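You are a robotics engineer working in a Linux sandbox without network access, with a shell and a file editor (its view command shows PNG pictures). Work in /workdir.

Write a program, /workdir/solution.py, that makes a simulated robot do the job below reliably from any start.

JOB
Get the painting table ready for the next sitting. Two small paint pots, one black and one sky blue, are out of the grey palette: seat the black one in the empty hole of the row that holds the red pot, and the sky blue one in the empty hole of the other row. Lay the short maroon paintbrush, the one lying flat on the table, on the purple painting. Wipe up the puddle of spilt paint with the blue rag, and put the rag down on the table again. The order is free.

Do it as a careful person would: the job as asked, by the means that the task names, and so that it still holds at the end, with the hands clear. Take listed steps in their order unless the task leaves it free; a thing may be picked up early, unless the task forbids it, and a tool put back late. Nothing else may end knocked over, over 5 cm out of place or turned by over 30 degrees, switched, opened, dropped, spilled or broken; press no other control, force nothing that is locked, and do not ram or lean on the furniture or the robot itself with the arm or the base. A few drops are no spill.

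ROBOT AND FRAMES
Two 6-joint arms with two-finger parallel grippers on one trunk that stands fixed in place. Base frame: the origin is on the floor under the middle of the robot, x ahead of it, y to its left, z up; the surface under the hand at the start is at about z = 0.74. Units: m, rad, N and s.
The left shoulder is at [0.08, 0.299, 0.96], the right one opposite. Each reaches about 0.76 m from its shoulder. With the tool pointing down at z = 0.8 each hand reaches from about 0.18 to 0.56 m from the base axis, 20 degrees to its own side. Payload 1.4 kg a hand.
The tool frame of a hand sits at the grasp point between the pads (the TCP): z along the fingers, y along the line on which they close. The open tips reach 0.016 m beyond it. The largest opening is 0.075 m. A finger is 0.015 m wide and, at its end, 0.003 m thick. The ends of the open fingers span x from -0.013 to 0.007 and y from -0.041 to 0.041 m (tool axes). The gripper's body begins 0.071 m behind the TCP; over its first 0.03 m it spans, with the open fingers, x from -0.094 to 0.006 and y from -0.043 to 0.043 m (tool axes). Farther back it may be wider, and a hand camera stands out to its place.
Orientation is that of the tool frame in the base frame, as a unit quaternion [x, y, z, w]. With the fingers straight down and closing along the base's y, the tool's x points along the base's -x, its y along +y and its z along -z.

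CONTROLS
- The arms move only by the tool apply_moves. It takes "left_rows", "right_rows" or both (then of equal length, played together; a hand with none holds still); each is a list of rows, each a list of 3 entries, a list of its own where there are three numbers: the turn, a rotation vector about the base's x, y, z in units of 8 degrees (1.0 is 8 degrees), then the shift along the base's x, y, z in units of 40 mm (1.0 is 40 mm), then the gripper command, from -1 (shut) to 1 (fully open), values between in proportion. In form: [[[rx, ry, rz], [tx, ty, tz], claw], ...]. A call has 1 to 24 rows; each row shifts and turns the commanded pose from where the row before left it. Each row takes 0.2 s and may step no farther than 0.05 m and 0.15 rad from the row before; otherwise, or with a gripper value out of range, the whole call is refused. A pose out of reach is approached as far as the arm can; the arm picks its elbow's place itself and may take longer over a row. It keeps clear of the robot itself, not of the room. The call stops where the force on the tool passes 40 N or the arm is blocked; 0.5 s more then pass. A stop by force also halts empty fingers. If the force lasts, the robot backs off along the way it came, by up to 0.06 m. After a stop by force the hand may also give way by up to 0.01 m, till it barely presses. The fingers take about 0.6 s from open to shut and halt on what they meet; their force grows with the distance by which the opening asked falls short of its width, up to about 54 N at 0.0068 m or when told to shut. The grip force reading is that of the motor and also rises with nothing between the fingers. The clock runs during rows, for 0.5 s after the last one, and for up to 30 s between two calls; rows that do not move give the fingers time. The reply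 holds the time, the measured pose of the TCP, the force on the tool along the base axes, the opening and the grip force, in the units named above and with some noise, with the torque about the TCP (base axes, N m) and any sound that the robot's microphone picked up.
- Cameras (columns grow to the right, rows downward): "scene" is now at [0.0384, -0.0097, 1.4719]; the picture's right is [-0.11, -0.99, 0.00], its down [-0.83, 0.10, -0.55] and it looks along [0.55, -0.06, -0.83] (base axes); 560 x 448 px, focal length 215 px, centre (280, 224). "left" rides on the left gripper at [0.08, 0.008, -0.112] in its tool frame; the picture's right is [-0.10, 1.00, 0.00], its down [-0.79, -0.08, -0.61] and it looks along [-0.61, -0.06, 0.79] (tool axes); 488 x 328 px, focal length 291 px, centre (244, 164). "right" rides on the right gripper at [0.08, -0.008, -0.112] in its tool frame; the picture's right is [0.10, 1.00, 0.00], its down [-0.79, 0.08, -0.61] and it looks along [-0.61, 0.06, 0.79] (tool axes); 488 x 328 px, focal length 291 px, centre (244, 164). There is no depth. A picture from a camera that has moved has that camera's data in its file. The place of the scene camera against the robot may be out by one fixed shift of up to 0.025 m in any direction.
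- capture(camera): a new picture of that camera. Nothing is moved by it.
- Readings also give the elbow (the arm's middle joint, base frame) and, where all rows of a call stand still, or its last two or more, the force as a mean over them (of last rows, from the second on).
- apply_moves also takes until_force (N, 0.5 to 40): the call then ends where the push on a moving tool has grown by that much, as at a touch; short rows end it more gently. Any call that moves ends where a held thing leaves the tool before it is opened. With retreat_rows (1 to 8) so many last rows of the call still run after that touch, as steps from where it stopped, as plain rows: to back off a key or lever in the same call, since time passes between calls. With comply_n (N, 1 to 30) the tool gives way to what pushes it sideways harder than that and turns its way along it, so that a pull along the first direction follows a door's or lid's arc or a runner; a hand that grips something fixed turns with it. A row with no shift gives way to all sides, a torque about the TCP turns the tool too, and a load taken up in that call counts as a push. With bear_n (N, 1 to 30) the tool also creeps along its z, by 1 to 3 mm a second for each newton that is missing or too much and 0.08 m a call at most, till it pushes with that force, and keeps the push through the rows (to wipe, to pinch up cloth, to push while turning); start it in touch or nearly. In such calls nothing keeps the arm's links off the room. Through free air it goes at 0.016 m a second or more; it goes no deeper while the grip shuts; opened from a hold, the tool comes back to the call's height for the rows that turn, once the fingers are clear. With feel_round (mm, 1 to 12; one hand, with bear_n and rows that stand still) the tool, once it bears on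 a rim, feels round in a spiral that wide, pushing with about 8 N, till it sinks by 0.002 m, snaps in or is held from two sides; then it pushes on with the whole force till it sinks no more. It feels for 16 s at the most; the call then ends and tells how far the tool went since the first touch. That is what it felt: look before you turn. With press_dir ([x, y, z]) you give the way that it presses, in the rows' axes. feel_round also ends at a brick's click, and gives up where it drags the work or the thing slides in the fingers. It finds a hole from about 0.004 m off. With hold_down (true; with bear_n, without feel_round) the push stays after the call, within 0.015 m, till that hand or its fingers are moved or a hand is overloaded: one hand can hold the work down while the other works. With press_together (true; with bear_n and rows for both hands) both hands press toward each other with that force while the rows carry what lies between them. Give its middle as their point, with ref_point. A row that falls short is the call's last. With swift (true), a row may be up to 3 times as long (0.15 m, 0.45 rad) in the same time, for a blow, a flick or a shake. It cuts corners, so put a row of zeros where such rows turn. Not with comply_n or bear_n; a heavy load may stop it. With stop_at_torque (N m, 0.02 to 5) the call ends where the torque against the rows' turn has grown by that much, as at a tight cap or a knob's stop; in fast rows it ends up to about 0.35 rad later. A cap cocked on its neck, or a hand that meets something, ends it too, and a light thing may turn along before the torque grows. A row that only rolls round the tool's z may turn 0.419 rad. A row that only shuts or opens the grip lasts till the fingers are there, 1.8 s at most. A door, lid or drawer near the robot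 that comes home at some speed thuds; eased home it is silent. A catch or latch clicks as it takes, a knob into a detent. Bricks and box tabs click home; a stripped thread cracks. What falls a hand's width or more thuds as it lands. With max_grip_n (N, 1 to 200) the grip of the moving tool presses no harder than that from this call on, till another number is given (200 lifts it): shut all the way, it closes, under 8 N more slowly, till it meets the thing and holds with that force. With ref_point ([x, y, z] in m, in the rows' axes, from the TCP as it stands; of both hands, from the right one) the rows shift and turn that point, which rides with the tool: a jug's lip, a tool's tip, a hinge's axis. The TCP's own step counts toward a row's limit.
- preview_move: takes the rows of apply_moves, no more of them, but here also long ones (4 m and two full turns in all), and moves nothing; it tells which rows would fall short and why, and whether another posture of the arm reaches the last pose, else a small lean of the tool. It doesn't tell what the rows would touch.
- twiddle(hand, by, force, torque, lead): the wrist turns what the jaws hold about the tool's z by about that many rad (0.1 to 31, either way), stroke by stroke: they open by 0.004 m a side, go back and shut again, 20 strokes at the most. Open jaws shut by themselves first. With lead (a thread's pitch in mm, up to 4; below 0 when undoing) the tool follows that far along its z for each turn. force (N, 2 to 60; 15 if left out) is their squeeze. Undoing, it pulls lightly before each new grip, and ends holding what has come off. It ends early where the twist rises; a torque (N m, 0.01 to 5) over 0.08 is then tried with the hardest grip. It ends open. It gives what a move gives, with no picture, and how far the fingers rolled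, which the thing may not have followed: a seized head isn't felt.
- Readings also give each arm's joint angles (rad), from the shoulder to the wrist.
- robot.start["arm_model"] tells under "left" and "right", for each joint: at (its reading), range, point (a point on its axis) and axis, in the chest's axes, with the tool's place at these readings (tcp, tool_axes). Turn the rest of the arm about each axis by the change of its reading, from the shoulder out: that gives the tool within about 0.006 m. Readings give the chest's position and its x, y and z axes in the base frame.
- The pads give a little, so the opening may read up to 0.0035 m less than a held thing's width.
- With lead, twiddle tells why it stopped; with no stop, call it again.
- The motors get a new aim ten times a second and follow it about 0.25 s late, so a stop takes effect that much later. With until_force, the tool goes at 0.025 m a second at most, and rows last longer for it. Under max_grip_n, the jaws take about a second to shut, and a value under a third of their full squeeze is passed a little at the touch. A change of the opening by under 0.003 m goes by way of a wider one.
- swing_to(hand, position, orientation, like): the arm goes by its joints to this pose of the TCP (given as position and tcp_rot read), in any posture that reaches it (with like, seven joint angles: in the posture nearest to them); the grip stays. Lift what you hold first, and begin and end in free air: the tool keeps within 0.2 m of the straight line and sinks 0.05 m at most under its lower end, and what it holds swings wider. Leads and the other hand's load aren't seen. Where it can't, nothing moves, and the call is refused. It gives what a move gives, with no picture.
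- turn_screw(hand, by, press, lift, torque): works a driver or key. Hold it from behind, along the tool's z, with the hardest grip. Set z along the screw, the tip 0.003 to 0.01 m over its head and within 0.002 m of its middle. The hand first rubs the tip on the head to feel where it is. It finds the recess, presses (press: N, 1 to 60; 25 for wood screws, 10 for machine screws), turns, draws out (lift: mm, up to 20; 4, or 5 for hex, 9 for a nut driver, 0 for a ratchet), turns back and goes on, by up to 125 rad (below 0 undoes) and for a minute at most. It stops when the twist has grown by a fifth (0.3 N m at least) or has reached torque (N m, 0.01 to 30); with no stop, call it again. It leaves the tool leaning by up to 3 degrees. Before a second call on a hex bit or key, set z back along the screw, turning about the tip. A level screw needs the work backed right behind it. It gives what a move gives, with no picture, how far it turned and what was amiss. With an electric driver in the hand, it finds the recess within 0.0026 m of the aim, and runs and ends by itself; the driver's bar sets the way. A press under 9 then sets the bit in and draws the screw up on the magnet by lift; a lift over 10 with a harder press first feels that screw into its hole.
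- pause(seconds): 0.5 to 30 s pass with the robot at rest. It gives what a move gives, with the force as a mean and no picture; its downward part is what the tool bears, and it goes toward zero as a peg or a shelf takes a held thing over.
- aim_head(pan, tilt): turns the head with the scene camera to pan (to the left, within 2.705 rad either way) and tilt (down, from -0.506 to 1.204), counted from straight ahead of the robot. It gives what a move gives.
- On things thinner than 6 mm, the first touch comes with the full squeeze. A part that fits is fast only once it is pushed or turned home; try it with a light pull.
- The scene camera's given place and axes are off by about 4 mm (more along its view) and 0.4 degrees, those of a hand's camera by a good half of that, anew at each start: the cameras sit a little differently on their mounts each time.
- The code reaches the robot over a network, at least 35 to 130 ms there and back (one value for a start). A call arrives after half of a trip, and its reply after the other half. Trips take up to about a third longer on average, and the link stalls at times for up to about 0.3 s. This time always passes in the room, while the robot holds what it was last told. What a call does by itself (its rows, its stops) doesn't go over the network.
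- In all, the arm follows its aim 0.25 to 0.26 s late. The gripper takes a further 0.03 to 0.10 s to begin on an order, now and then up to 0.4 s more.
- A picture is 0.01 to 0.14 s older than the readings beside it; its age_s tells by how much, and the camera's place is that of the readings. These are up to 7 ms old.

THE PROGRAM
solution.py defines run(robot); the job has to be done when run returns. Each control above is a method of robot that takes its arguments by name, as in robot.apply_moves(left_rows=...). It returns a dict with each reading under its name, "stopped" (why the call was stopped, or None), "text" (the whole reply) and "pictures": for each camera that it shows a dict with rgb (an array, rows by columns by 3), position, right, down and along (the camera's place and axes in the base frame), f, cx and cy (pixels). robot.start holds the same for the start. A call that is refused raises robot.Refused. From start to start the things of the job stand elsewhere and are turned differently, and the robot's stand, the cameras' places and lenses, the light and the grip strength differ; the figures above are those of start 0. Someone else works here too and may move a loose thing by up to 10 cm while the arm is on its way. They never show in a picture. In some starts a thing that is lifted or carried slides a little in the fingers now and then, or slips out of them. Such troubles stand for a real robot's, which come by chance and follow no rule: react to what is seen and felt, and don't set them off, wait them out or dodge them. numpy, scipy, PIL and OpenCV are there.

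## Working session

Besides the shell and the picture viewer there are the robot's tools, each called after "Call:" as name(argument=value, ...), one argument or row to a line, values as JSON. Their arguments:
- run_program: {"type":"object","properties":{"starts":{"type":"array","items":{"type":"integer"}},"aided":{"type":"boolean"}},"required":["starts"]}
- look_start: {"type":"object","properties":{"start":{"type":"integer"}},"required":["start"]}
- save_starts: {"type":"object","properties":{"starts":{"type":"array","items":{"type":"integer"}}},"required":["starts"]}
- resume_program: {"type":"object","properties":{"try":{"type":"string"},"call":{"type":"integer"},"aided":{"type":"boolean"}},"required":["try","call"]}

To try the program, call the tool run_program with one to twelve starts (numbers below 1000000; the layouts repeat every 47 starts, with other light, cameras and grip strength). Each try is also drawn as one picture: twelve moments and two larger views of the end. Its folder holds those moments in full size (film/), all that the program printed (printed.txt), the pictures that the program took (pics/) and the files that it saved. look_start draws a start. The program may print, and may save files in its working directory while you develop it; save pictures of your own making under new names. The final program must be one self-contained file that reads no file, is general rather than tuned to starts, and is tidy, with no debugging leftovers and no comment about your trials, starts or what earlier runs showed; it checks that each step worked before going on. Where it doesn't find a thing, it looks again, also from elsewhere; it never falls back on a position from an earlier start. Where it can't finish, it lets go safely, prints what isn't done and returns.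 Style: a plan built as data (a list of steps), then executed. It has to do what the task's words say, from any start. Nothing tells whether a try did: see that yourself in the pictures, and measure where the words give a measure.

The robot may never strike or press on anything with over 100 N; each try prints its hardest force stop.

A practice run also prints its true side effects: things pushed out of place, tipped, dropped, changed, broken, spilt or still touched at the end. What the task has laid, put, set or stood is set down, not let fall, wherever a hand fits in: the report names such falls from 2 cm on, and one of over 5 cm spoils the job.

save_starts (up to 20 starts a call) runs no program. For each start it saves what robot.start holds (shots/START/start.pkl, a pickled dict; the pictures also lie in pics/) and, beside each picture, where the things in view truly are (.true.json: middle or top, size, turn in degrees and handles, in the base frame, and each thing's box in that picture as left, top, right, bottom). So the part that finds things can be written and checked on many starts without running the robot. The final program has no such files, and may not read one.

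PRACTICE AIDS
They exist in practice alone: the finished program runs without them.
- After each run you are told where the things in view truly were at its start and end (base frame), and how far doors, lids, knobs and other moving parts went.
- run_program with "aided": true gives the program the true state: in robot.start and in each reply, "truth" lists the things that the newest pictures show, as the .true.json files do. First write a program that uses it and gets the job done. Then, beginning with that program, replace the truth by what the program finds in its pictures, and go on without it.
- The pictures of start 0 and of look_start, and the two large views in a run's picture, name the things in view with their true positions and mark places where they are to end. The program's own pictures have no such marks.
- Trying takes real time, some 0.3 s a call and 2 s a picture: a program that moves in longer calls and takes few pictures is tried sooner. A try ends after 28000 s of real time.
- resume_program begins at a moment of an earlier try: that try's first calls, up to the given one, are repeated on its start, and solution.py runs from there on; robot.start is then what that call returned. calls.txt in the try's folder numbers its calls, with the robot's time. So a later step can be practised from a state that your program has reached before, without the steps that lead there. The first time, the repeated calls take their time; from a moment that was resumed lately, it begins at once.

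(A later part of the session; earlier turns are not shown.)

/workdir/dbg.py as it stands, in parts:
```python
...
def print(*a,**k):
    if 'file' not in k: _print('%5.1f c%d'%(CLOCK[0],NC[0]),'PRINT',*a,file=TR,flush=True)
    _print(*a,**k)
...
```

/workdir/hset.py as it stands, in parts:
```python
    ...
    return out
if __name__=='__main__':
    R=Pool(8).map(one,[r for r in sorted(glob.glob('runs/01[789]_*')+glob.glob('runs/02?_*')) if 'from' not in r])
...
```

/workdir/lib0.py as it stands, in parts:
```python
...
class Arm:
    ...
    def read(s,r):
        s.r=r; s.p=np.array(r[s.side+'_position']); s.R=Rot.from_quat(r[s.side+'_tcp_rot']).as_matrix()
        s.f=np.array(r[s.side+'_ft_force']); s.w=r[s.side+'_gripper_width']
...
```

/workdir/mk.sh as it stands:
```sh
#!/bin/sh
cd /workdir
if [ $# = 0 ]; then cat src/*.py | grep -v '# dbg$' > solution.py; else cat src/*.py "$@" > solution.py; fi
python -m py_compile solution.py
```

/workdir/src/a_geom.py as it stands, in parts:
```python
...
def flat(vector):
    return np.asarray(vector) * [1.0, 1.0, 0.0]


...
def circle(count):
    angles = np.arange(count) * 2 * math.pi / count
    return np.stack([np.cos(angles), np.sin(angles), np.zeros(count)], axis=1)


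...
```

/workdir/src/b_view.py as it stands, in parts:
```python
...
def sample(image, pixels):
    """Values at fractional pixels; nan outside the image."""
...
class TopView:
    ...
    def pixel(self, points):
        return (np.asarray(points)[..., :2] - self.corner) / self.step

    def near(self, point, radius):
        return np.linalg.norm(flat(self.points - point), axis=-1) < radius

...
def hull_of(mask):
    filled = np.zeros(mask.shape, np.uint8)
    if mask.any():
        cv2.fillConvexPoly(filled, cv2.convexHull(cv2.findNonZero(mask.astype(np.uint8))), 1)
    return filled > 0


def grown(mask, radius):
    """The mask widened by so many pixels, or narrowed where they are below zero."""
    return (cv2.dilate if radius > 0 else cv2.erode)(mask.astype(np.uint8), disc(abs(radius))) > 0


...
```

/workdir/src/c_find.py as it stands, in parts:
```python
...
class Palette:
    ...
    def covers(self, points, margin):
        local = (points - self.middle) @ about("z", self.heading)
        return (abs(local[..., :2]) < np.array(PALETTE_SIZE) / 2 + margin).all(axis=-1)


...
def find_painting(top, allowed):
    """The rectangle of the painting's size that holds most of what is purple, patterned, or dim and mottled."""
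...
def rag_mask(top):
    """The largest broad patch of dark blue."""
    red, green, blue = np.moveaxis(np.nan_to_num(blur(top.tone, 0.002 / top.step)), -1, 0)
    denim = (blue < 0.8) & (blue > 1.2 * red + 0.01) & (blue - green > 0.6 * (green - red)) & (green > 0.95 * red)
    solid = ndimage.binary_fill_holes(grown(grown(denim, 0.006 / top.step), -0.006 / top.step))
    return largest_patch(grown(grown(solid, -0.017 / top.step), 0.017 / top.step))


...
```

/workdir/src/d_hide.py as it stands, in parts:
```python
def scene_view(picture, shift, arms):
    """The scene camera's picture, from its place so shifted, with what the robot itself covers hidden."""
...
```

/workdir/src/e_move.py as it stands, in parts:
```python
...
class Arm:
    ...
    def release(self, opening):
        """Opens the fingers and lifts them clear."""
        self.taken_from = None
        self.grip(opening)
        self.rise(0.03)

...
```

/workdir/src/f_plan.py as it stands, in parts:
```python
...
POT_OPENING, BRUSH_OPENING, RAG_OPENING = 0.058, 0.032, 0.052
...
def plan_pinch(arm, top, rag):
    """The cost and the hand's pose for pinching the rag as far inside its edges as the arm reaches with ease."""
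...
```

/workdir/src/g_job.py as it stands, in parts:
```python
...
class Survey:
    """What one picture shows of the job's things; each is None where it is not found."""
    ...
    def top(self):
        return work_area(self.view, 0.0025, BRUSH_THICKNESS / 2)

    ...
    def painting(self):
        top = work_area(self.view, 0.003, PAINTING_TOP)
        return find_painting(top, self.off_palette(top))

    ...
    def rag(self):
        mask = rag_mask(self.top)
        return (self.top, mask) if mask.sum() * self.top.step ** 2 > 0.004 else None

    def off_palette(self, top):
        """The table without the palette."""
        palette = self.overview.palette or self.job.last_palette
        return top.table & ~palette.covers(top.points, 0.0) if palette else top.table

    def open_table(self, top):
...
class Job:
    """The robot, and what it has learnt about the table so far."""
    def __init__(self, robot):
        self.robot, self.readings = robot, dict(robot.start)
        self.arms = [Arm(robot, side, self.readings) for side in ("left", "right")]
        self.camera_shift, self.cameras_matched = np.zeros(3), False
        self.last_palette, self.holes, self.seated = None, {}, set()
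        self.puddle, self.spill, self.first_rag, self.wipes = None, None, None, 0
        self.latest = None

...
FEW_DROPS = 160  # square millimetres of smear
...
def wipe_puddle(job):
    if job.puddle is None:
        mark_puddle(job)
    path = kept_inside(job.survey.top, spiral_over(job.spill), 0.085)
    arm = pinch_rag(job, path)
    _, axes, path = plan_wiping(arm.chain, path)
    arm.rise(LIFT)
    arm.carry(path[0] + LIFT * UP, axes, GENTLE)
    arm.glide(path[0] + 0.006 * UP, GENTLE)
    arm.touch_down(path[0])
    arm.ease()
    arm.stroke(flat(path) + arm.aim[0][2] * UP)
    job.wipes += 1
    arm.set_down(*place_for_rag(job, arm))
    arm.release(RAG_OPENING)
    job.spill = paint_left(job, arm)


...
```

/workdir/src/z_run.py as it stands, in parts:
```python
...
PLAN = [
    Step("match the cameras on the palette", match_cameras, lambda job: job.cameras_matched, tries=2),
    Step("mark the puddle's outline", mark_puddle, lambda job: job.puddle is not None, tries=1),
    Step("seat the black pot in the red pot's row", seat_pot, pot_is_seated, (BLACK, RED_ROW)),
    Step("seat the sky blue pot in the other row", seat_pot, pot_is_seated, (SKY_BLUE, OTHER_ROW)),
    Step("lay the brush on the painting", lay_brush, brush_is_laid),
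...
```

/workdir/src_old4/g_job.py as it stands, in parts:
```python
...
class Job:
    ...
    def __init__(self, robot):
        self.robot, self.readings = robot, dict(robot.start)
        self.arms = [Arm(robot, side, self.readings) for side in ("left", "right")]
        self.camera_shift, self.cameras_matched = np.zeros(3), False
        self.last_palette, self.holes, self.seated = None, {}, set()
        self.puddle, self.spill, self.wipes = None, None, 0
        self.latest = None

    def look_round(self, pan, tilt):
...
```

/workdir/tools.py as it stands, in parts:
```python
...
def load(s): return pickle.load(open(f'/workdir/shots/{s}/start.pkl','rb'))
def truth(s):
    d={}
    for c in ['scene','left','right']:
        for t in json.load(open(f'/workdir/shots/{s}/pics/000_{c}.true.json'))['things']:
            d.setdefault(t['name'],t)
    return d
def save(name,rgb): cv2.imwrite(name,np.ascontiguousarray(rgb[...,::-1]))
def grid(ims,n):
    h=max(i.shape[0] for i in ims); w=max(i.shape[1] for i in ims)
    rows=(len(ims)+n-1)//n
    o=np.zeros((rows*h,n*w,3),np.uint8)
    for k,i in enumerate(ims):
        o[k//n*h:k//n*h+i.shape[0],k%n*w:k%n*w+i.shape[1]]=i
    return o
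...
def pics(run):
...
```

```bash
cd /workdir; grep -n "HAND_BODY =" -A4 src/a_geom.py; cat > t.py <<'E'
import pickle,numpy as np,sys
from scipy.spatial.transform import Rotation as R
np.set_printoptions(precision=3,suppress=True,linewidth=200)
for run,t0,t1 in (('026_start276',202,216),('026_start274',235,249),('026_start267',201,211)):
    L=pickle.load(open(f'runs/{run}/log.pkl','rb')); print(run)
    for t,r in L:
        if t=='move' and t0<r['clock']<t1 and 'left_position' in r:
            A=R.from_quat(r['left_tcp_rot']).as_matrix()
            print('%.1f'%r['clock'],np.array(r['left_position']),'tilt %.3f'%np.arccos(-A[2,2]),'camz %.3f'%(r['left_position'][2]+(A@[.08,.008,-.112])[2]),r['left_ft_force'],r['left_torque'],np.array(r['left_joint angles'])[[1,3,4]])
E
python t.py
```

```text
29:HAND_BODY = np.array([(0.094, y, -0.12) for y in (-0.02, 0.02)] + [(0.075, 0, -0.095), (0.04, 0, -0.15)]
30-                     + [(x, y, -0.075) for x in (0.006, -0.094) for y in (-0.05, 0.05)]
31-                     + [(-0.044 + x, y, -0.17) for x in (-0.035, 0.035) for y in (-0.035, 0.035)])
32-PLATE_LOW, PLATE_HIGH = np.array([-0.08, -0.42, 0.87]), np.array([0.15, 0.42, 0.9])
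33-
026_start276
203.3 [0.697 0.069 0.829] tilt 0.884 camz 0.838 [-14.4, 6.1, 0.8] [-0.06, -0.1, -0.01] [1.237 0.695 0.325]
204.7 [0.695 0.068 0.781] tilt 0.884 camz 0.790 [-9.8, 5.5, 4.3] [0.03, 0.07, -0.08] [1.299 0.766 0.194]
205.4 [0.697 0.068 0.781] tilt 0.890 camz 0.790 [1.8, 0.4, 3.4] [0.02, 0.1, -0.02] [1.304 0.761 0.187]
206.2 [0.701 0.066 0.781] tilt 0.918 camz 0.786 [7.8, -4.1, 1.9] [0.09, 0.14, -0.06] [1.309 0.768 0.147]
206.9 [0.702 0.066 0.781] tilt 0.930 camz 0.784 [7.7, -2.1, 1.8] [0.09, 0.1, -0.01] [1.306 0.784 0.126]
207.7 [0.702 0.066 0.781] tilt 0.936 camz 0.783 [7.5, -2.2, 2.9] [0.07, 0.1, -0.03] [1.299 0.799 0.106]
208.4 [0.703 0.066 0.781] tilt 0.946 camz 0.782 [7.6, -3.3, 2.7] [0.07, 0.08, -0.02] [1.299 0.812 0.087]
209.2 [0.704 0.066 0.781] tilt 0.952 camz 0.781 [6.9, -2.5, 3.0] [0.09, 0.12, -0.01] [1.295 0.822 0.073]
215.1 [0.703 0.068 0.781] tilt 0.950 camz 0.781 [-3.0, 1.5, 3.1] [-0.01, -0.05, -0.06] [1.288 0.834 0.066]
026_start274
235.4 [0.698 0.071 0.825] tilt 0.877 camz 0.835 [-15.3, 4.8, 0.4] [-0.04, -0.12, -0.02] [1.251 0.679 0.335]
236.8 [0.696 0.073 0.78 ] tilt 0.868 camz 0.791 [-1.6, 1.0, 2.7] [0.03, 0.08, 0.0] [1.311 0.737 0.229]
237.5 [0.696 0.073 0.777] tilt 0.870 camz 0.788 [-0.5, -1.3, 1.0] [0.06, 0.07, 0.03] [1.316 0.737 0.218]
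238.3 [0.696 0.073 0.774] tilt 0.868 camz 0.785 [-9.9, 2.9, 4.3] [-0.03, 0.02, 0.03] [1.321 0.738 0.215]
239.1 [0.697 0.074 0.772] tilt 0.871 camz 0.783 [-9.2, 2.4, 3.4] [0.02, 0.02, 0.06] [1.326 0.738 0.206]
239.8 [0.698 0.073 0.771] tilt 0.875 camz 0.782 [-8.5, 2.5, 3.6] [0.02, 0.04, 0.06] [1.33  0.738 0.199]
240.6 [0.699 0.072 0.771] tilt 0.885 camz 0.780 [3.1, -1.9, 2.5] [0.03, 0.1, 0.03] [1.333 0.737 0.187]
241.4 [0.702 0.072 0.771] tilt 0.905 camz 0.777 [5.7, -2.1, 1.5] [0.02, 0.08, 0.03] [1.337 0.745 0.155]
242.1 [0.705 0.071 0.77 ] tilt 0.921 camz 0.774 [7.5, -4.5, 2.2] [0.02, 0.08, 0.01] [1.337 0.756 0.127]
242.9 [0.705 0.071 0.77 ] tilt 0.930 camz 0.773 [6.4, -2.6, 1.7] [-0.01, 0.09, 0.07] [1.333 0.77  0.108]
248.8 [0.706 0.072 0.77 ] tilt 0.936 camz 0.772 [-0.7, -0.3, 1.6] [0.0, -0.07, 0.01] [1.328 0.785 0.091]
026_start267
202.3 [ 0.632 -0.005  0.779] tilt 0.774 camz 0.804 [3.0, -1.5, 1.4] [0.04, 0.08, 0.02] [1.225 0.855 0.286]
203.0 [ 0.632 -0.005  0.777] tilt 0.777 camz 0.801 [-0.1, -1.1, 1.8] [0.0, 0.04, 0.03] [1.23  0.855 0.279]
203.8 [ 0.632 -0.004  0.773] tilt 0.774 camz 0.797 [-5.3, 2.2, 3.2] [0.01, 0.03, 0.03] [1.236 0.862 0.271]
204.6 [ 0.632 -0.004  0.771] tilt 0.776 camz 0.795 [-4.1, 1.8, 3.4] [0.03, 0.04, 0.02] [1.236 0.869 0.26 ]
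205.3 [ 0.632 -0.003  0.768] tilt 0.774 camz 0.792 [-1.5, -0.2, 1.4] [0.04, 0.08, 0.04] [1.241 0.869 0.257]
206.1 [ 0.631 -0.004  0.765] tilt 0.776 camz 0.789 [1.5, -0.7, 1.9] [0.09, 0.06, 0.01] [1.246 0.876 0.246]
207.0 [ 0.631 -0.003  0.761] tilt 0.774 camz 0.786 [4.6, -2.0, 0.5] [0.09, 0.08, 0.03] [1.251 0.876 0.241]
207.8 [ 0.631 -0.004  0.759] tilt 0.774 camz 0.784 [-1.5, 0.1, 1.6] [0.04, 0.06, 0.06] [1.257 0.876 0.236]
208.5 [ 0.631 -0.004  0.756] tilt 0.774 camz 0.780 [-2.6, 1.0, 2.1] [0.06, 0.07, 0.0] [1.264 0.876 0.229]
209.3 [ 0.632 -0.005  0.756] tilt 0.781 camz 0.779 [-0.9, 0.4, 2.3] [0.05, 0.06, 0.0] [1.265 0.878 0.218]
210.1 [ 0.633 -0.005  0.755] tilt 0.787 camz 0.778 [-4.3, 2.4, 3.4] [0.0, 0.05, 0.09] [1.267 0.878 0.211]
```

```bash
cd /workdir; cat > trag2.py <<'E'
exec(open('hset.py').read().split('def one')[0])
ims=[]
for run in sys.argv[1:]:
    run='runs/'+run; s=load(int(run.split('start')[1])%47); robot=types.SimpleNamespace(start=s); job=Job(robot)
    SHIFT=np.array(re.search(r'shift \[(.*)\]',open(f'{run}/trace.txt').read())[1].split(),float)/1e3
    P=[x for x in pics(run) if x[1]=='scene']
    for x in (P[1],P[-2],P[-1]):
        job.readings.update(x[3]); sv=Survey(job,scene_view(x[2],SHIFT,job.arms)); top,rag=sv.rag
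        depths=ndimage.distance_transform_edt(rag)*top.step; arm=job.arms[0]
        d=np.linalg.norm(flat(top.points-arm.chain.base),axis=-1)
        print(run,[(k,round(d[depths>k].min(),3)) for k in (0,.008,.012,.016,.025)],plan_pinch(arm,top,rag)[:2])
        im=np.ascontiguousarray((np.nan_to_num(top.tone)*200).clip(0,255).astype(np.uint8))
        for m,c in ((rag,(0,255,0)),(depths>.016,(255,255,0))): cv2.drawContours(im,cv2.findContours(m.astype(np.uint8),cv2.RETR_LIST,1)[0],-1,c,1)
        c=np.argwhere(rag).mean(0).astype(int); ims.append(cv2.resize(im[c[0]-70:c[0]+70,c[1]-70:c[1]+70],None,fx=2,fy=2).transpose(1,0,2)[::-1,::-1])
save('tmp/b.png',grid(ims,3))
E
python trag2.py 026_start274 026_start276 020_start182
```

```text
runs/026_start274 [(0, np.float64(0.632)), (0.008, np.float64(0.639)), (0.012, np.float64(0.643)), (0.016, np.float64(0.647)), (0.025, np.float64(0.658))] (np.float64(0.8995587446892023), array([0.69375, 0.06875, 0.757  ]))
runs/026_start274 [(0, np.float64(0.632)), (0.008, np.float64(0.639)), (0.012, np.float64(0.643)), (0.016, np.float64(0.647)), (0.025, np.float64(0.658))] (np.float64(0.8966898399138715), array([0.69625, 0.07375, 0.757  ]))
runs/026_start274 [(0, np.float64(0.674)), (0.008, np.float64(0.682)), (0.012, np.float64(0.685)), (0.016, np.float64(0.69)), (0.025, np.float64(0.704))] (np.float64(inf), array([ 0.74625, -0.01375,  0.757  ]))
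runs/026_start276 [(0, np.float64(0.63)), (0.008, np.float64(0.638)), (0.012, np.float64(0.641)), (0.016, np.float64(0.646)), (0.025, np.float64(0.657))] (np.float64(0.8630757986798611), array([0.69375, 0.06875, 0.757  ]))
runs/026_start276 [(0, np.float64(0.645)), (0.008, np.float64(0.653)), (0.012, np.float64(0.656)), (0.016, np.float64(0.661)), (0.025, np.float64(0.677))] (np.float64(1.3619940478444605), array([0.70625, 0.10625, 0.757  ]))
runs/026_start276 [(0, np.float64(0.584)), (0.008, np.float64(0.592)), (0.012, np.float64(0.595)), (0.016, np.float64(0.6)), (0.025, np.float64(0.609))] (np.float64(0.41873552677293424), array([0.63375, 0.01875, 0.757  ]))
runs/020_start182 [(0, np.float64(0.632)), (0.008, np.float64(0.64)), (0.012, np.float64(0.644)), (0.016, np.float64(0.648)), (0.025, np.float64(0.658))] (np.float64(0.9063980568529489), array([0.69625, 0.07375, 0.757  ]))
runs/020_start182 [(0, np.float64(0.659)), (0.008, np.float64(0.667)), (0.012, np.float64(0.67)), (0.016, np.float64(0.675)), (0.025, np.float64(0.684))] (np.float64(1.545717375637272), array([0.70875, 0.11375, 0.757  ]))
runs/020_start182 [(0, np.float64(0.623)), (0.008, np.float64(0.631)), (0.012, np.float64(0.634)), (0.016, np.float64(0.639)), (0.025, np.float64(0.662))] (np.float64(1.2086152821225475), array([0.64125, 0.01625, 0.757  ]))
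```

View /workdir/tmp/b.png

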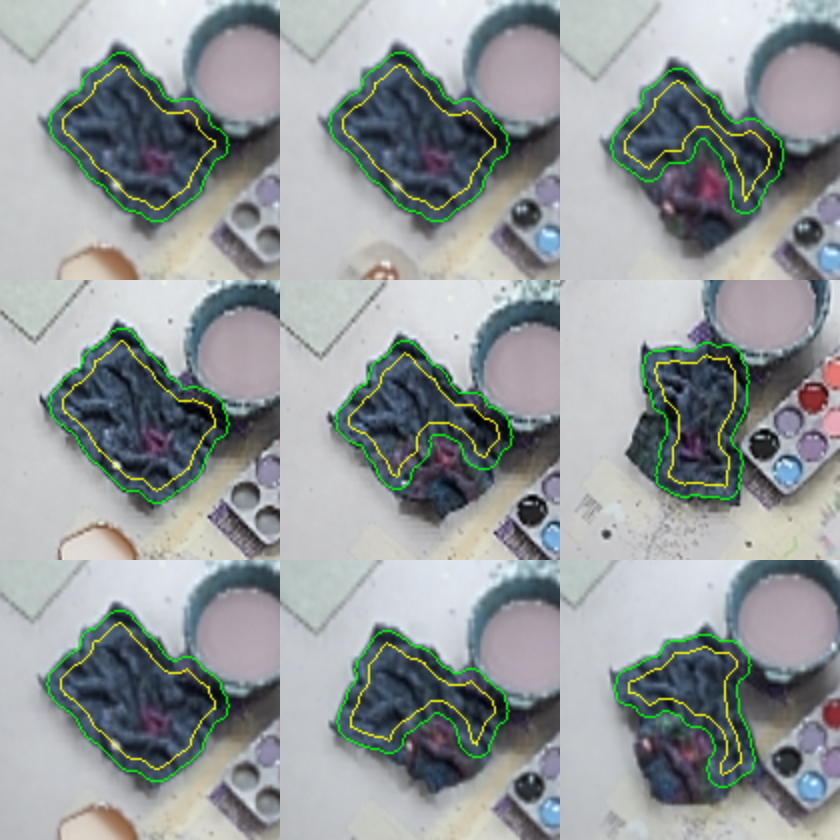

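```bash
cd /workdir; grep -n "^def rag_mask" -A22 src/c_find.py; grep -n "^def is_table" -A8 src/*.py;  grep -n "^def grown" -A8 src/*.py; grep -n "^def hull_of" -A8 src/*.py; grep -n "^def largest" -A8 src/*.py; grep -n "rag_mask" src/*.py
```

```text
222:def rag_mask(top):
223-    """The largest broad patch of dark blue."""
224-    red, green, blue = np.moveaxis(np.nan_to_num(blur(top.tone, 0.002 / top.step)), -1, 0)
225-    denim = (blue < 0.8) & (blue > 1.2 * red + 0.01) & (blue - green > 0.6 * (green - red)) & (green > 0.95 * red)
226-    solid = ndimage.binary_fill_holes(grown(grown(denim, 0.006 / top.step), -0.006 / top.step))
227-    return largest_patch(grown(grown(solid, -0.017 / top.step), 0.017 / top.step))
228-
229-
230-def tints(top, sigma):
231-    """How much more red than green, and more green than blue, each place is than the table nearby."""
232-    red, green, blue = np.moveaxis(blur(top.tone, sigma / top.step), -1, 0)
233-    own = np.stack([red - green, green - blue], axis=-1) / (red[..., None] + 0.05)
234-    bare = (np.nan_to_num(abs(own).max(axis=-1), nan=1) < 0.04).astype(np.float32)[..., None]
235-    usual = blur(np.nan_to_num(own) * bare, 0.08 / top.step) / (blur(bare, 0.08 / top.step)[..., None] + 1e-3)
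236-    return np.nan_to_num((own - usual) * (red[..., None] > 0.4))
237-
238-
239-def warmth(top):
240-    """How much browner than the table nearby each place is."""
241-    return tints(top, 0.002).min(axis=-1)
242-
243-
244-def find_puddle(top, allowed):
src/b_view.py:42:def is_table(tone):
src/b_view.py-43-    return (tone.min(axis=-1) > 0.55) & (np.ptp(tone, axis=-1) < 0.2 * tone.max(axis=-1))
src/b_view.py-44-
src/b_view.py-45-
src/b_view.py-46-class View:
src/b_view.py-47-    """A picture, in tones that make the table white, with its camera's pose."""
src/b_view.py-48-
src/b_view.py-49-    def __init__(self, picture):
src/b_view.py-50-        self.rgb = np.asarray(picture["rgb"], np.float32)
src/b_view.py:150:def grown(mask, radius):
src/b_view.py-151-    """The mask widened by so many pixels, or narrowed where they are below zero."""
src/b_view.py-152-    return (cv2.dilate if radius > 0 else cv2.erode)(mask.astype(np.uint8), disc(abs(radius))) > 0
src/b_view.py-153-
src/b_view.py-154-
src/b_view.py-155-def fit_edges(image, outline, start, spread, reaches, guess=None):
src/b_view.py-156-    """Fits a model to the edges of an image (nan where hidden; with one channel, higher inside than outside).
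src/b_view.py-157-
src/b_view.py-158-    outline(values) gives pixels and their outward normals. The search begins at the guess, or else at the start,
src/b_view.py:143:def hull_of(mask):
src/b_view.py-144-    filled = np.zeros(mask.shape, np.uint8)
src/b_view.py-145-    if mask.any():
src/b_view.py-146-        cv2.fillConvexPoly(filled, cv2.convexHull(cv2.findNonZero(mask.astype(np.uint8))), 1)
src/b_view.py-147-    return filled > 0
src/b_view.py-148-
src/b_view.py-149-
src/b_view.py-150-def grown(mask, radius):
src/b_view.py-151-    """The mask widened by so many pixels, or narrowed where they are below zero."""
src/b_view.py:138:def largest_patch(mask):
src/b_view.py-139-    labels, count = ndimage.label(mask)
src/b_view.py-140-    return labels == 1 + np.argmax(np.bincount(labels.ravel())[1:]) if count else labels > 0
src/b_view.py-141-
src/b_view.py-142-
src/b_view.py-143-def hull_of(mask):
src/b_view.py-144-    filled = np.zeros(mask.shape, np.uint8)
src/b_view.py-145-    if mask.any():
src/b_view.py-146-        cv2.fillConvexPoly(filled, cv2.convexHull(cv2.findNonZero(mask.astype(np.uint8))), 1)
src/c_find.py:222:def rag_mask(top):
src/g_job.py:32:        mask = rag_mask(self.top)
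src/g_job.py:43:        return self.off_palette(top) & in_reach & ~grown(rag_mask(top), 0.008 / top.step)
src/g_job.py:449:    zone = (sample(table.astype(np.float32), overview.top.pixel(top.points)) > 0.5) & ~grown(hull_of(rag_mask(top)), 5)
```

```bash
cd /workdir; sed -n '/^class TopView/,/^def largest_patch/p' src/b_view.py; python - <<'E'
s=open('src/c_find.py').read()
s=s.replace('''def rag_mask(top):
    """The largest broad patch of dark blue."""
''','''def rag_mask(top, stained):
    """The largest broad patch of dark blue, or of any dark colour in the places where the cloth may be stained."""
''')
s=s.replace('''    solid = ndimage.binary_fill_holes(grown(grown(denim, 0.006''','''    denim |= stained & top.seen & (green < 0.55)
    solid = ndimage.binary_fill_holes(grown(grown(denim, 0.006''')
open('src/c_find.py','w').write(s)
s=open('src/g_job.py').read()
s=s.replace('''        mask = rag_mask(self.top)
        return (self.top, mask) if mask.sum() * self.top.step ** 2 > 0.004 else None
''','''        mask = self.rag_in(self.top)
        return (self.top, mask) if mask.sum() * self.top.step ** 2 > 0.004 else None

    def rag_in(self, top):
        """The places that the rag covers; it is stained round where the fingers let go of it."""
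        let_go = self.job.rag_let_go
        return rag_mask(top, let_go is not None and top.near(let_go, 0.075) & self.off_palette(top))
''')
s=s.replace("~grown(rag_mask(top), 0.008 / top.step)","~grown(self.rag_in(top), 0.008 / top.step)")
s=s.replace('''    zone = (sample(table.astype(np.float32), overview.top.pixel(top.points)) > 0.5) & ~grown(hull_of(rag_mask(top)), 5)
''','''    zone = sample(table.astype(np.float32), overview.top.pixel(top.points)) > 0.5
    zone &= ~grown(hull_of(overview.rag_in(top)), 5)
''')
s=s.replace('''        self.puddle, self.spill, self.first_rag, self.wipes = None, None, None, 0
''','''        self.puddle, self.spill, self.wipes = None, None, 0
        self.first_rag, self.rag_let_go = None, None
''')
s=s.replace('''    arm.release(RAG_OPENING)
    job.spill''','''    job.rag_let_go = arm.position
    arm.release(RAG_OPENING)
    job.spill''')
open('src/g_job.py','w').write(s)
E
cat > trag2.py <<'E'
exec(open('hset.py').read().split('def one')[0])
def one(run):
    s=load(int(run.split('start')[1])%47); robot=types.SimpleNamespace(start=s); job=Job(robot); txt=open(f'{run}/trace.txt').read()
    SHIFT=np.array(re.search(r'shift \[(.*)\]',txt)[1].split(),float)/1e3
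    P=[x for x in pics(run) if x[1]=='scene']; x=P[-1]
    job.readings.update(P[1][3]); Survey(job,scene_view(P[1][2],SHIFT,job.arms)).palette
    job.rag_let_go=np.array(re.findall(r'grip \w+ 0.052 .*\[(.*)\]',txt)[-1].split(),float)/1e3
    job.readings.update(x[3]); sv=Survey(job,scene_view(x[2],SHIFT,job.arms)); top,rag=sv.rag
    im=np.ascontiguousarray((np.nan_to_num(top.tone)*200).clip(0,255).astype(np.uint8))
    cv2.drawContours(im,cv2.findContours(rag.astype(np.uint8),cv2.RETR_LIST,1)[0],-1,(0,255,0),1)
    cs=[]
    for arm in job.arms:
        c,p,_=plan_pinch(arm,top,rag); cs.append(round(c,2))
        if c<9: cv2.circle(im,tuple(top.pixel(p).astype(int).tolist()),2,(255,255,0),-1)
    c=np.argwhere(rag).mean(0).astype(int); im=np.pad(im,((70,70),(70,70),(0,0)))
    im=np.ascontiguousarray(cv2.resize(im[c[0]+10:c[0]+130,c[1]+10:c[1]+130],None,fx=1.5,fy=1.5).transpose(1,0,2)[::-1,::-1]); cv2.putText(im,run[-3:]+' %.2f'%min(cs),(2,14),0,.5,(255,0,0),1); return im
if __name__=='__main__': save('tmp/b.png',grid(Pool(8).map(one,sorted(glob.glob('runs/02[06]_*'))),6))
E
python trag2.py
```

```text
class TopView:
    """A level plane as a view shows it, laid out square to the base frame; nan where unseen."""

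    def __init__(self, view, middle, half, step, height=0.0):
        self.step, self.height = step, height
        self.corner = np.asarray(middle[:2]) - half
        columns, rows = np.meshgrid(*(np.arange(round(2 * h / step)) + 0.5 for h in np.broadcast_to(half, 2)))
        self.points = self.place(np.stack([columns, rows], axis=-1))
        image = view.seen()
        per_step = view.f * step / length(at_height(middle, height) - view.origin)
        if per_step > 1.5:
            image = blur(image, per_step / 3)
        self.tone = sample(image, view.project(self.points))
        self.seen = np.isfinite(self.tone[..., 0])

    def place(self, pixels):
        xy = self.corner + np.asarray(pixels) * self.step
        return np.concatenate([xy, np.full(xy.shape[:-1] + (1,), TABLE_Z + self.height)], axis=-1)

    def pixel(self, points):
        return (np.asarray(points)[..., :2] - self.corner) / self.step

    def near(self, point, radius):
        return np.linalg.norm(flat(self.points - point), axis=-1) < radius

    def turned(self, image, heading):
        """The image with that heading along its rows, and the places of its pixels."""
        count = round(math.hypot(*image.shape[:2]))
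        middle = np.array(image.shape[1::-1]) / 2
        spin = about("z", heading)[:2, :2]
        shift = middle - spin @ np.full(2, count / 2 - 0.5) - 0.5
        result = cv2.warpAffine(image, np.c_[spin, shift], (count, count), flags=cv2.INTER_LINEAR | cv2.WARP_INVERSE_MAP,
                                borderValue=(math.nan,) * 4)
        return result, lambda row, column: self.place(spin @ [column, row] + shift + 0.5)


def peak(image):
    row, column = np.unravel_index(np.argmax(image), image.shape)
    return float(image[row, column]), row, column


def largest_patch(mask):
```

View /workdir/tmp/b.png

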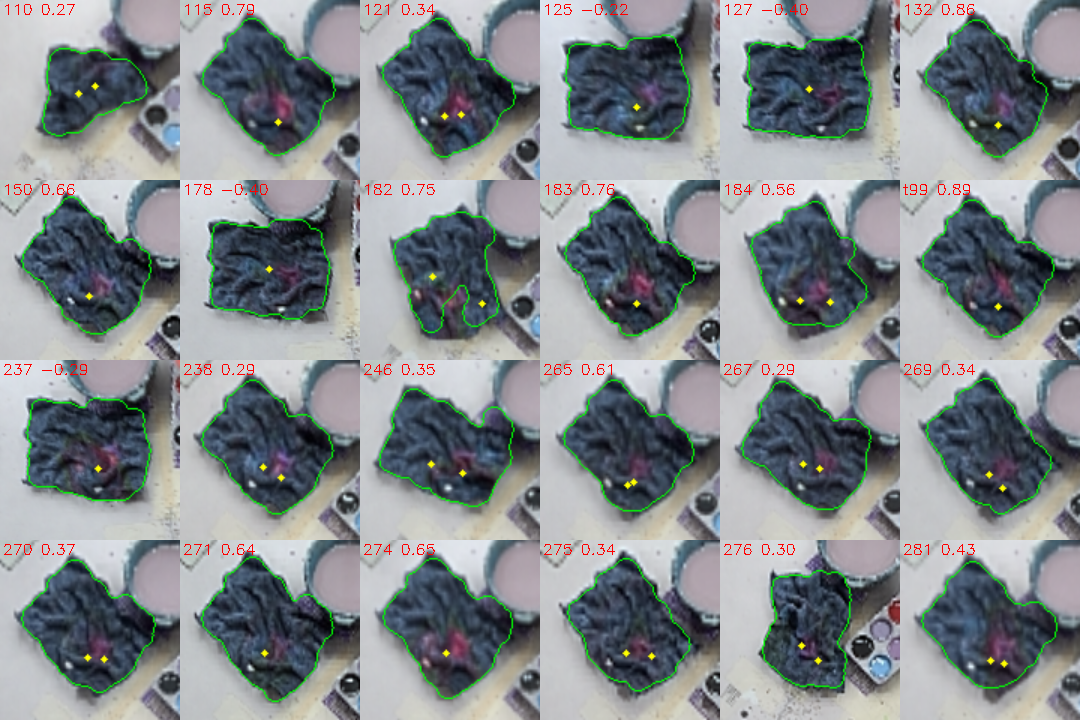

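```bash
cd /workdir; grep -n "\.table =" -B12 -A6 src/*.py; sed -n '/PLAN pot/,$p' runs/026_start275/trace.txt | sed -n '/PRINT seat/q;p' | tail -28 | cut -c1-140
```

```text
src/c_find.py-66-        """How far the points lie inside the edges."""
src/c_find.py-67-        local = (np.asarray(points) - self.middle) @ about("z", self.heading)
src/c_find.py-68-        return (np.array(self.size) / 2 - abs(local[..., :2])).min(axis=-1)
src/c_find.py-69-
src/c_find.py-70-
src/c_find.py-71-def work_area(view, step, height=0.0):
src/c_find.py-72-    """The top view of all that the arms can reach, and where the table is in it."""
src/c_find.py-73-    top = TopView(view, (0.55, 0.0), np.array([0.45, 0.8]), step, height)
src/c_find.py-74-    bare = grown(grown(is_table(np.nan_to_num(top.tone)), -0.012 / step), 0.012 / step)
src/c_find.py-75-    labels, count = ndimage.label(bare)
src/c_find.py-76-    sizes = np.bincount(labels.ravel()) * step ** 2
src/c_find.py-77-    sizes[0] = 0
src/c_find.py:78:    top.table = hull_of(sizes[labels] > 0.02)
src/c_find.py-79-    return top
src/c_find.py-80-
src/c_find.py-81-
src/c_find.py-82-def broad_things(top, margin):
src/c_find.py-83-    """Where something clearly broader than a pot covers the table, with a margin round it."""
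src/c_find.py-84-    covered = ndimage.binary_fill_holes(~is_table(np.nan_to_num(top.tone)) & top.seen & grown(top.table, -0.01 / top.step))
 88.6 c53  p13 palette None 305 192
 91.8 c56    held [2.8 0.0 7.9] [-28.7 -2.6 -49.5] 70 51 tcp [597.6 -90.0 788.2]
 91.8 c56  p14 palette [-2.0 1.4 2.7][-3.0 -2.7 -2.7] 306 199
 96.8 c60 settle [602.5 -87.0 788.4] err [4.1 1.2 7.1] lag [2.5 -0.3 8.0]
 96.8 c61    held [2.8 0.0 7.9] [-28.7 -2.6 -49.5] 70 48 tcp [606.6 -85.8 795.5]
 96.8 c61  p15 palette [-2.2 1.1 2.5][-2.6 -3.0 -1.8] 324 225
 99.8 c63 settle [601.3 -87.0 783.6] err [-0.9 -0.7 -7.3] lag [1.1 -1.5 -5.2]
 99.8 c64    held [2.3 0.0 7.9] [-30.7 -2.6 -48.3] 68 47 tcp [600.4 -87.7 776.3]
 99.8 c64  p16 palette [-2.1 1.3 2.5][-2.5 -3.5 -2.5] 272 176
 99.8 c64 touch [601.6 -86.4 779.2] err [-1.2 -1.3 -2.9] lag [1.1 -1.5 -5.2] f -2.4
 99.8 c65    held [2.3 0.0 7.9] [-30.8 -2.6 -48.2] 67 46 tcp [600.4 -87.7 776.3]
 99.8 c65  p17 palette [-2.2 1.2 2.2][-2.6 -3.5 -2.3] 271 176
104.4 c66 grip right 0.045 -> 0.0453 0.1 [599.8 -88.2 776.5]
107.5 c70  p18 palette [-2.1 1.3 2.4][-2.9 -3.4 -2.0] 256 183
107.5 c70  p18 pot [599.9 -90.3 757.6][-1.6 0.1] 104 86 guess [600.7 -90.3 758.5]
107.5 c70    at hole [-0.8 0.0 -0.9][-1.6 0.1]
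118.4 c76 PLAN pot [481.0 1.0 753.5] [566.0 -119.0 765.5] 1.04 right h0.62 t0.35 l0.00 h0.04 t0.35 l0.00
131.6 c80  p20 pot [479.7 4.1 756.6][-0.4 0.6] 104 68 guess [481.0 1.0 753.5]
134.9 c83 settle [475.8 1.2 782.2] err [-1.0 0.1 -1.7] lag [1.4 -0.6 4.8]
134.9 c84  p21 pot [478.9 6.1 756.8][0.1 -1.2] 104 72 guess [479.7 4.1 756.6]
136.9 c86 settle [477.4 5.0 764.6] err [2.1 2.3 2.3] lag [1.0 -0.4 4.1]
136.9 c87  p22 pot [478.0 6.1 756.6][0.4 -1.4] 104 70 guess [478.9 6.1 756.8]
138.7 c89 settle [476.5 5.0 764.5] err [-1.1 -0.4 -3.6] lag [2.0 0.6 0.9]
138.7 c90  p23 pot [479.1 6.2 756.4][-0.5 -2.1] 104 71 guess [478.0 6.1 756.6]
140.6 c92 settle [477.6 5.1 764.3] err [-2.9 -2.4 -2.3] lag [-2.5 -2.7 -4.0]
140.6 c93  p24 pot [480.0 5.3 756.9][-0.4 -1.8] 104 76 guess [479.1 6.2 756.4]
142.4 c95 settle [478.6 4.3 764.7] err [2.3 2.9 3.9] lag [3.1 3.3 6.9]
142.4 c96  p25 pot [479.1 5.7 756.5][0.1 -1.0] 104 68 guess [480.0 5.3 756.9]
```

```bash
cd /workdir; python - <<'E'
s=open('src/g_job.py').read()
s=s.replace('''top.near(let_go, 0.075) & self.off_palette(top))''','''top.near(let_go, 0.075) & ~self.palette_in(top))''')
s=s.replace('''    def off_palette(self, top):
        """The table without the palette."""
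        palette = self.overview.palette or self.job.last_palette
        return top.table & ~palette.covers(top.points, 0.0) if palette else top.table
''','''    def palette_in(self, top):
        """The places that the palette covers."""
        palette = self.overview.palette or self.job.last_palette
        return palette.covers(top.points, 0.0) if palette else np.zeros_like(top.seen)
''')
s=s.replace("find_painting(top, self.off_palette(top))","find_painting(top, top.table & ~self.palette_in(top))")
s=s.replace("return self.off_palette(top) & in_reach & ~grown","return top.table & in_reach & ~self.palette_in(top) & ~grown")
open('src/g_job.py','w').write(s)
E
grep -n off_palette src/*.py; python - <<'E'
from tools import *
import collections
d=collections.defaultdict(list)
for s in range(47):
    T=truth(s); r=T.get('paint rag'); d[tuple(np.round(r['middle'][:2],2).tolist()) if r else None].append(s)
for k in d: print(k,d[k])
E
cat > twice.py <<'E'

# staged test: wiping only matters here; always wipe twice
def _gone(job): return job.wipes>=2 and job.spill is not None and len(job.spill)<FEW_DROPS
PLAN[-1].is_done=_gone
_wp=PLAN[-1].do
def _wipe(job):
    if job.wipes and len(job.spill)<20: job.spill=job.puddle
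    _wp(job)
PLAN[-1].do=_wipe
E
./mk.sh dbg.py twice.py
```

```text
Traceback (most recent call last):
  File "<stdin>", line 5, in <module>
KeyError: 'middle'
```

```bash
cd /workdir; python - <<'E'
from tools import *
import collections
d=collections.defaultdict(list)
for s in range(47):
    T=truth(s); r=T['painting table']; d[(*np.round(r['top'][:2],2).tolist(),round(r['yaw']))].append(s)
for k in d: print(k,d[k])
E
```

```text
(0.57, 0.32, 180) [0, 8, 17, 19]
(0.52, 0.32, 180) [1, 29, 44]
(0.57, 0.26, 180) [2]
(0.55, -0.18, 135) [3, 20, 25, 27, 32]
(0.62, -0.11, 135) [4, 5, 9, 12, 21, 28, 36, 38, 39, 41, 42]
(0.52, 0.26, 180) [6, 7, 33, 37]
(0.57, 0.36, -180) [10]
(0.59, -0.22, 135) [11, 45]
(0.59, -0.14, 135) [13, 15, 16, 18, 22, 24, 26, 30, 34, 35, 40, 43, 46]
(0.57, 0.36, 180) [14, 23]
(0.57, 0.32, -180) [31]
```

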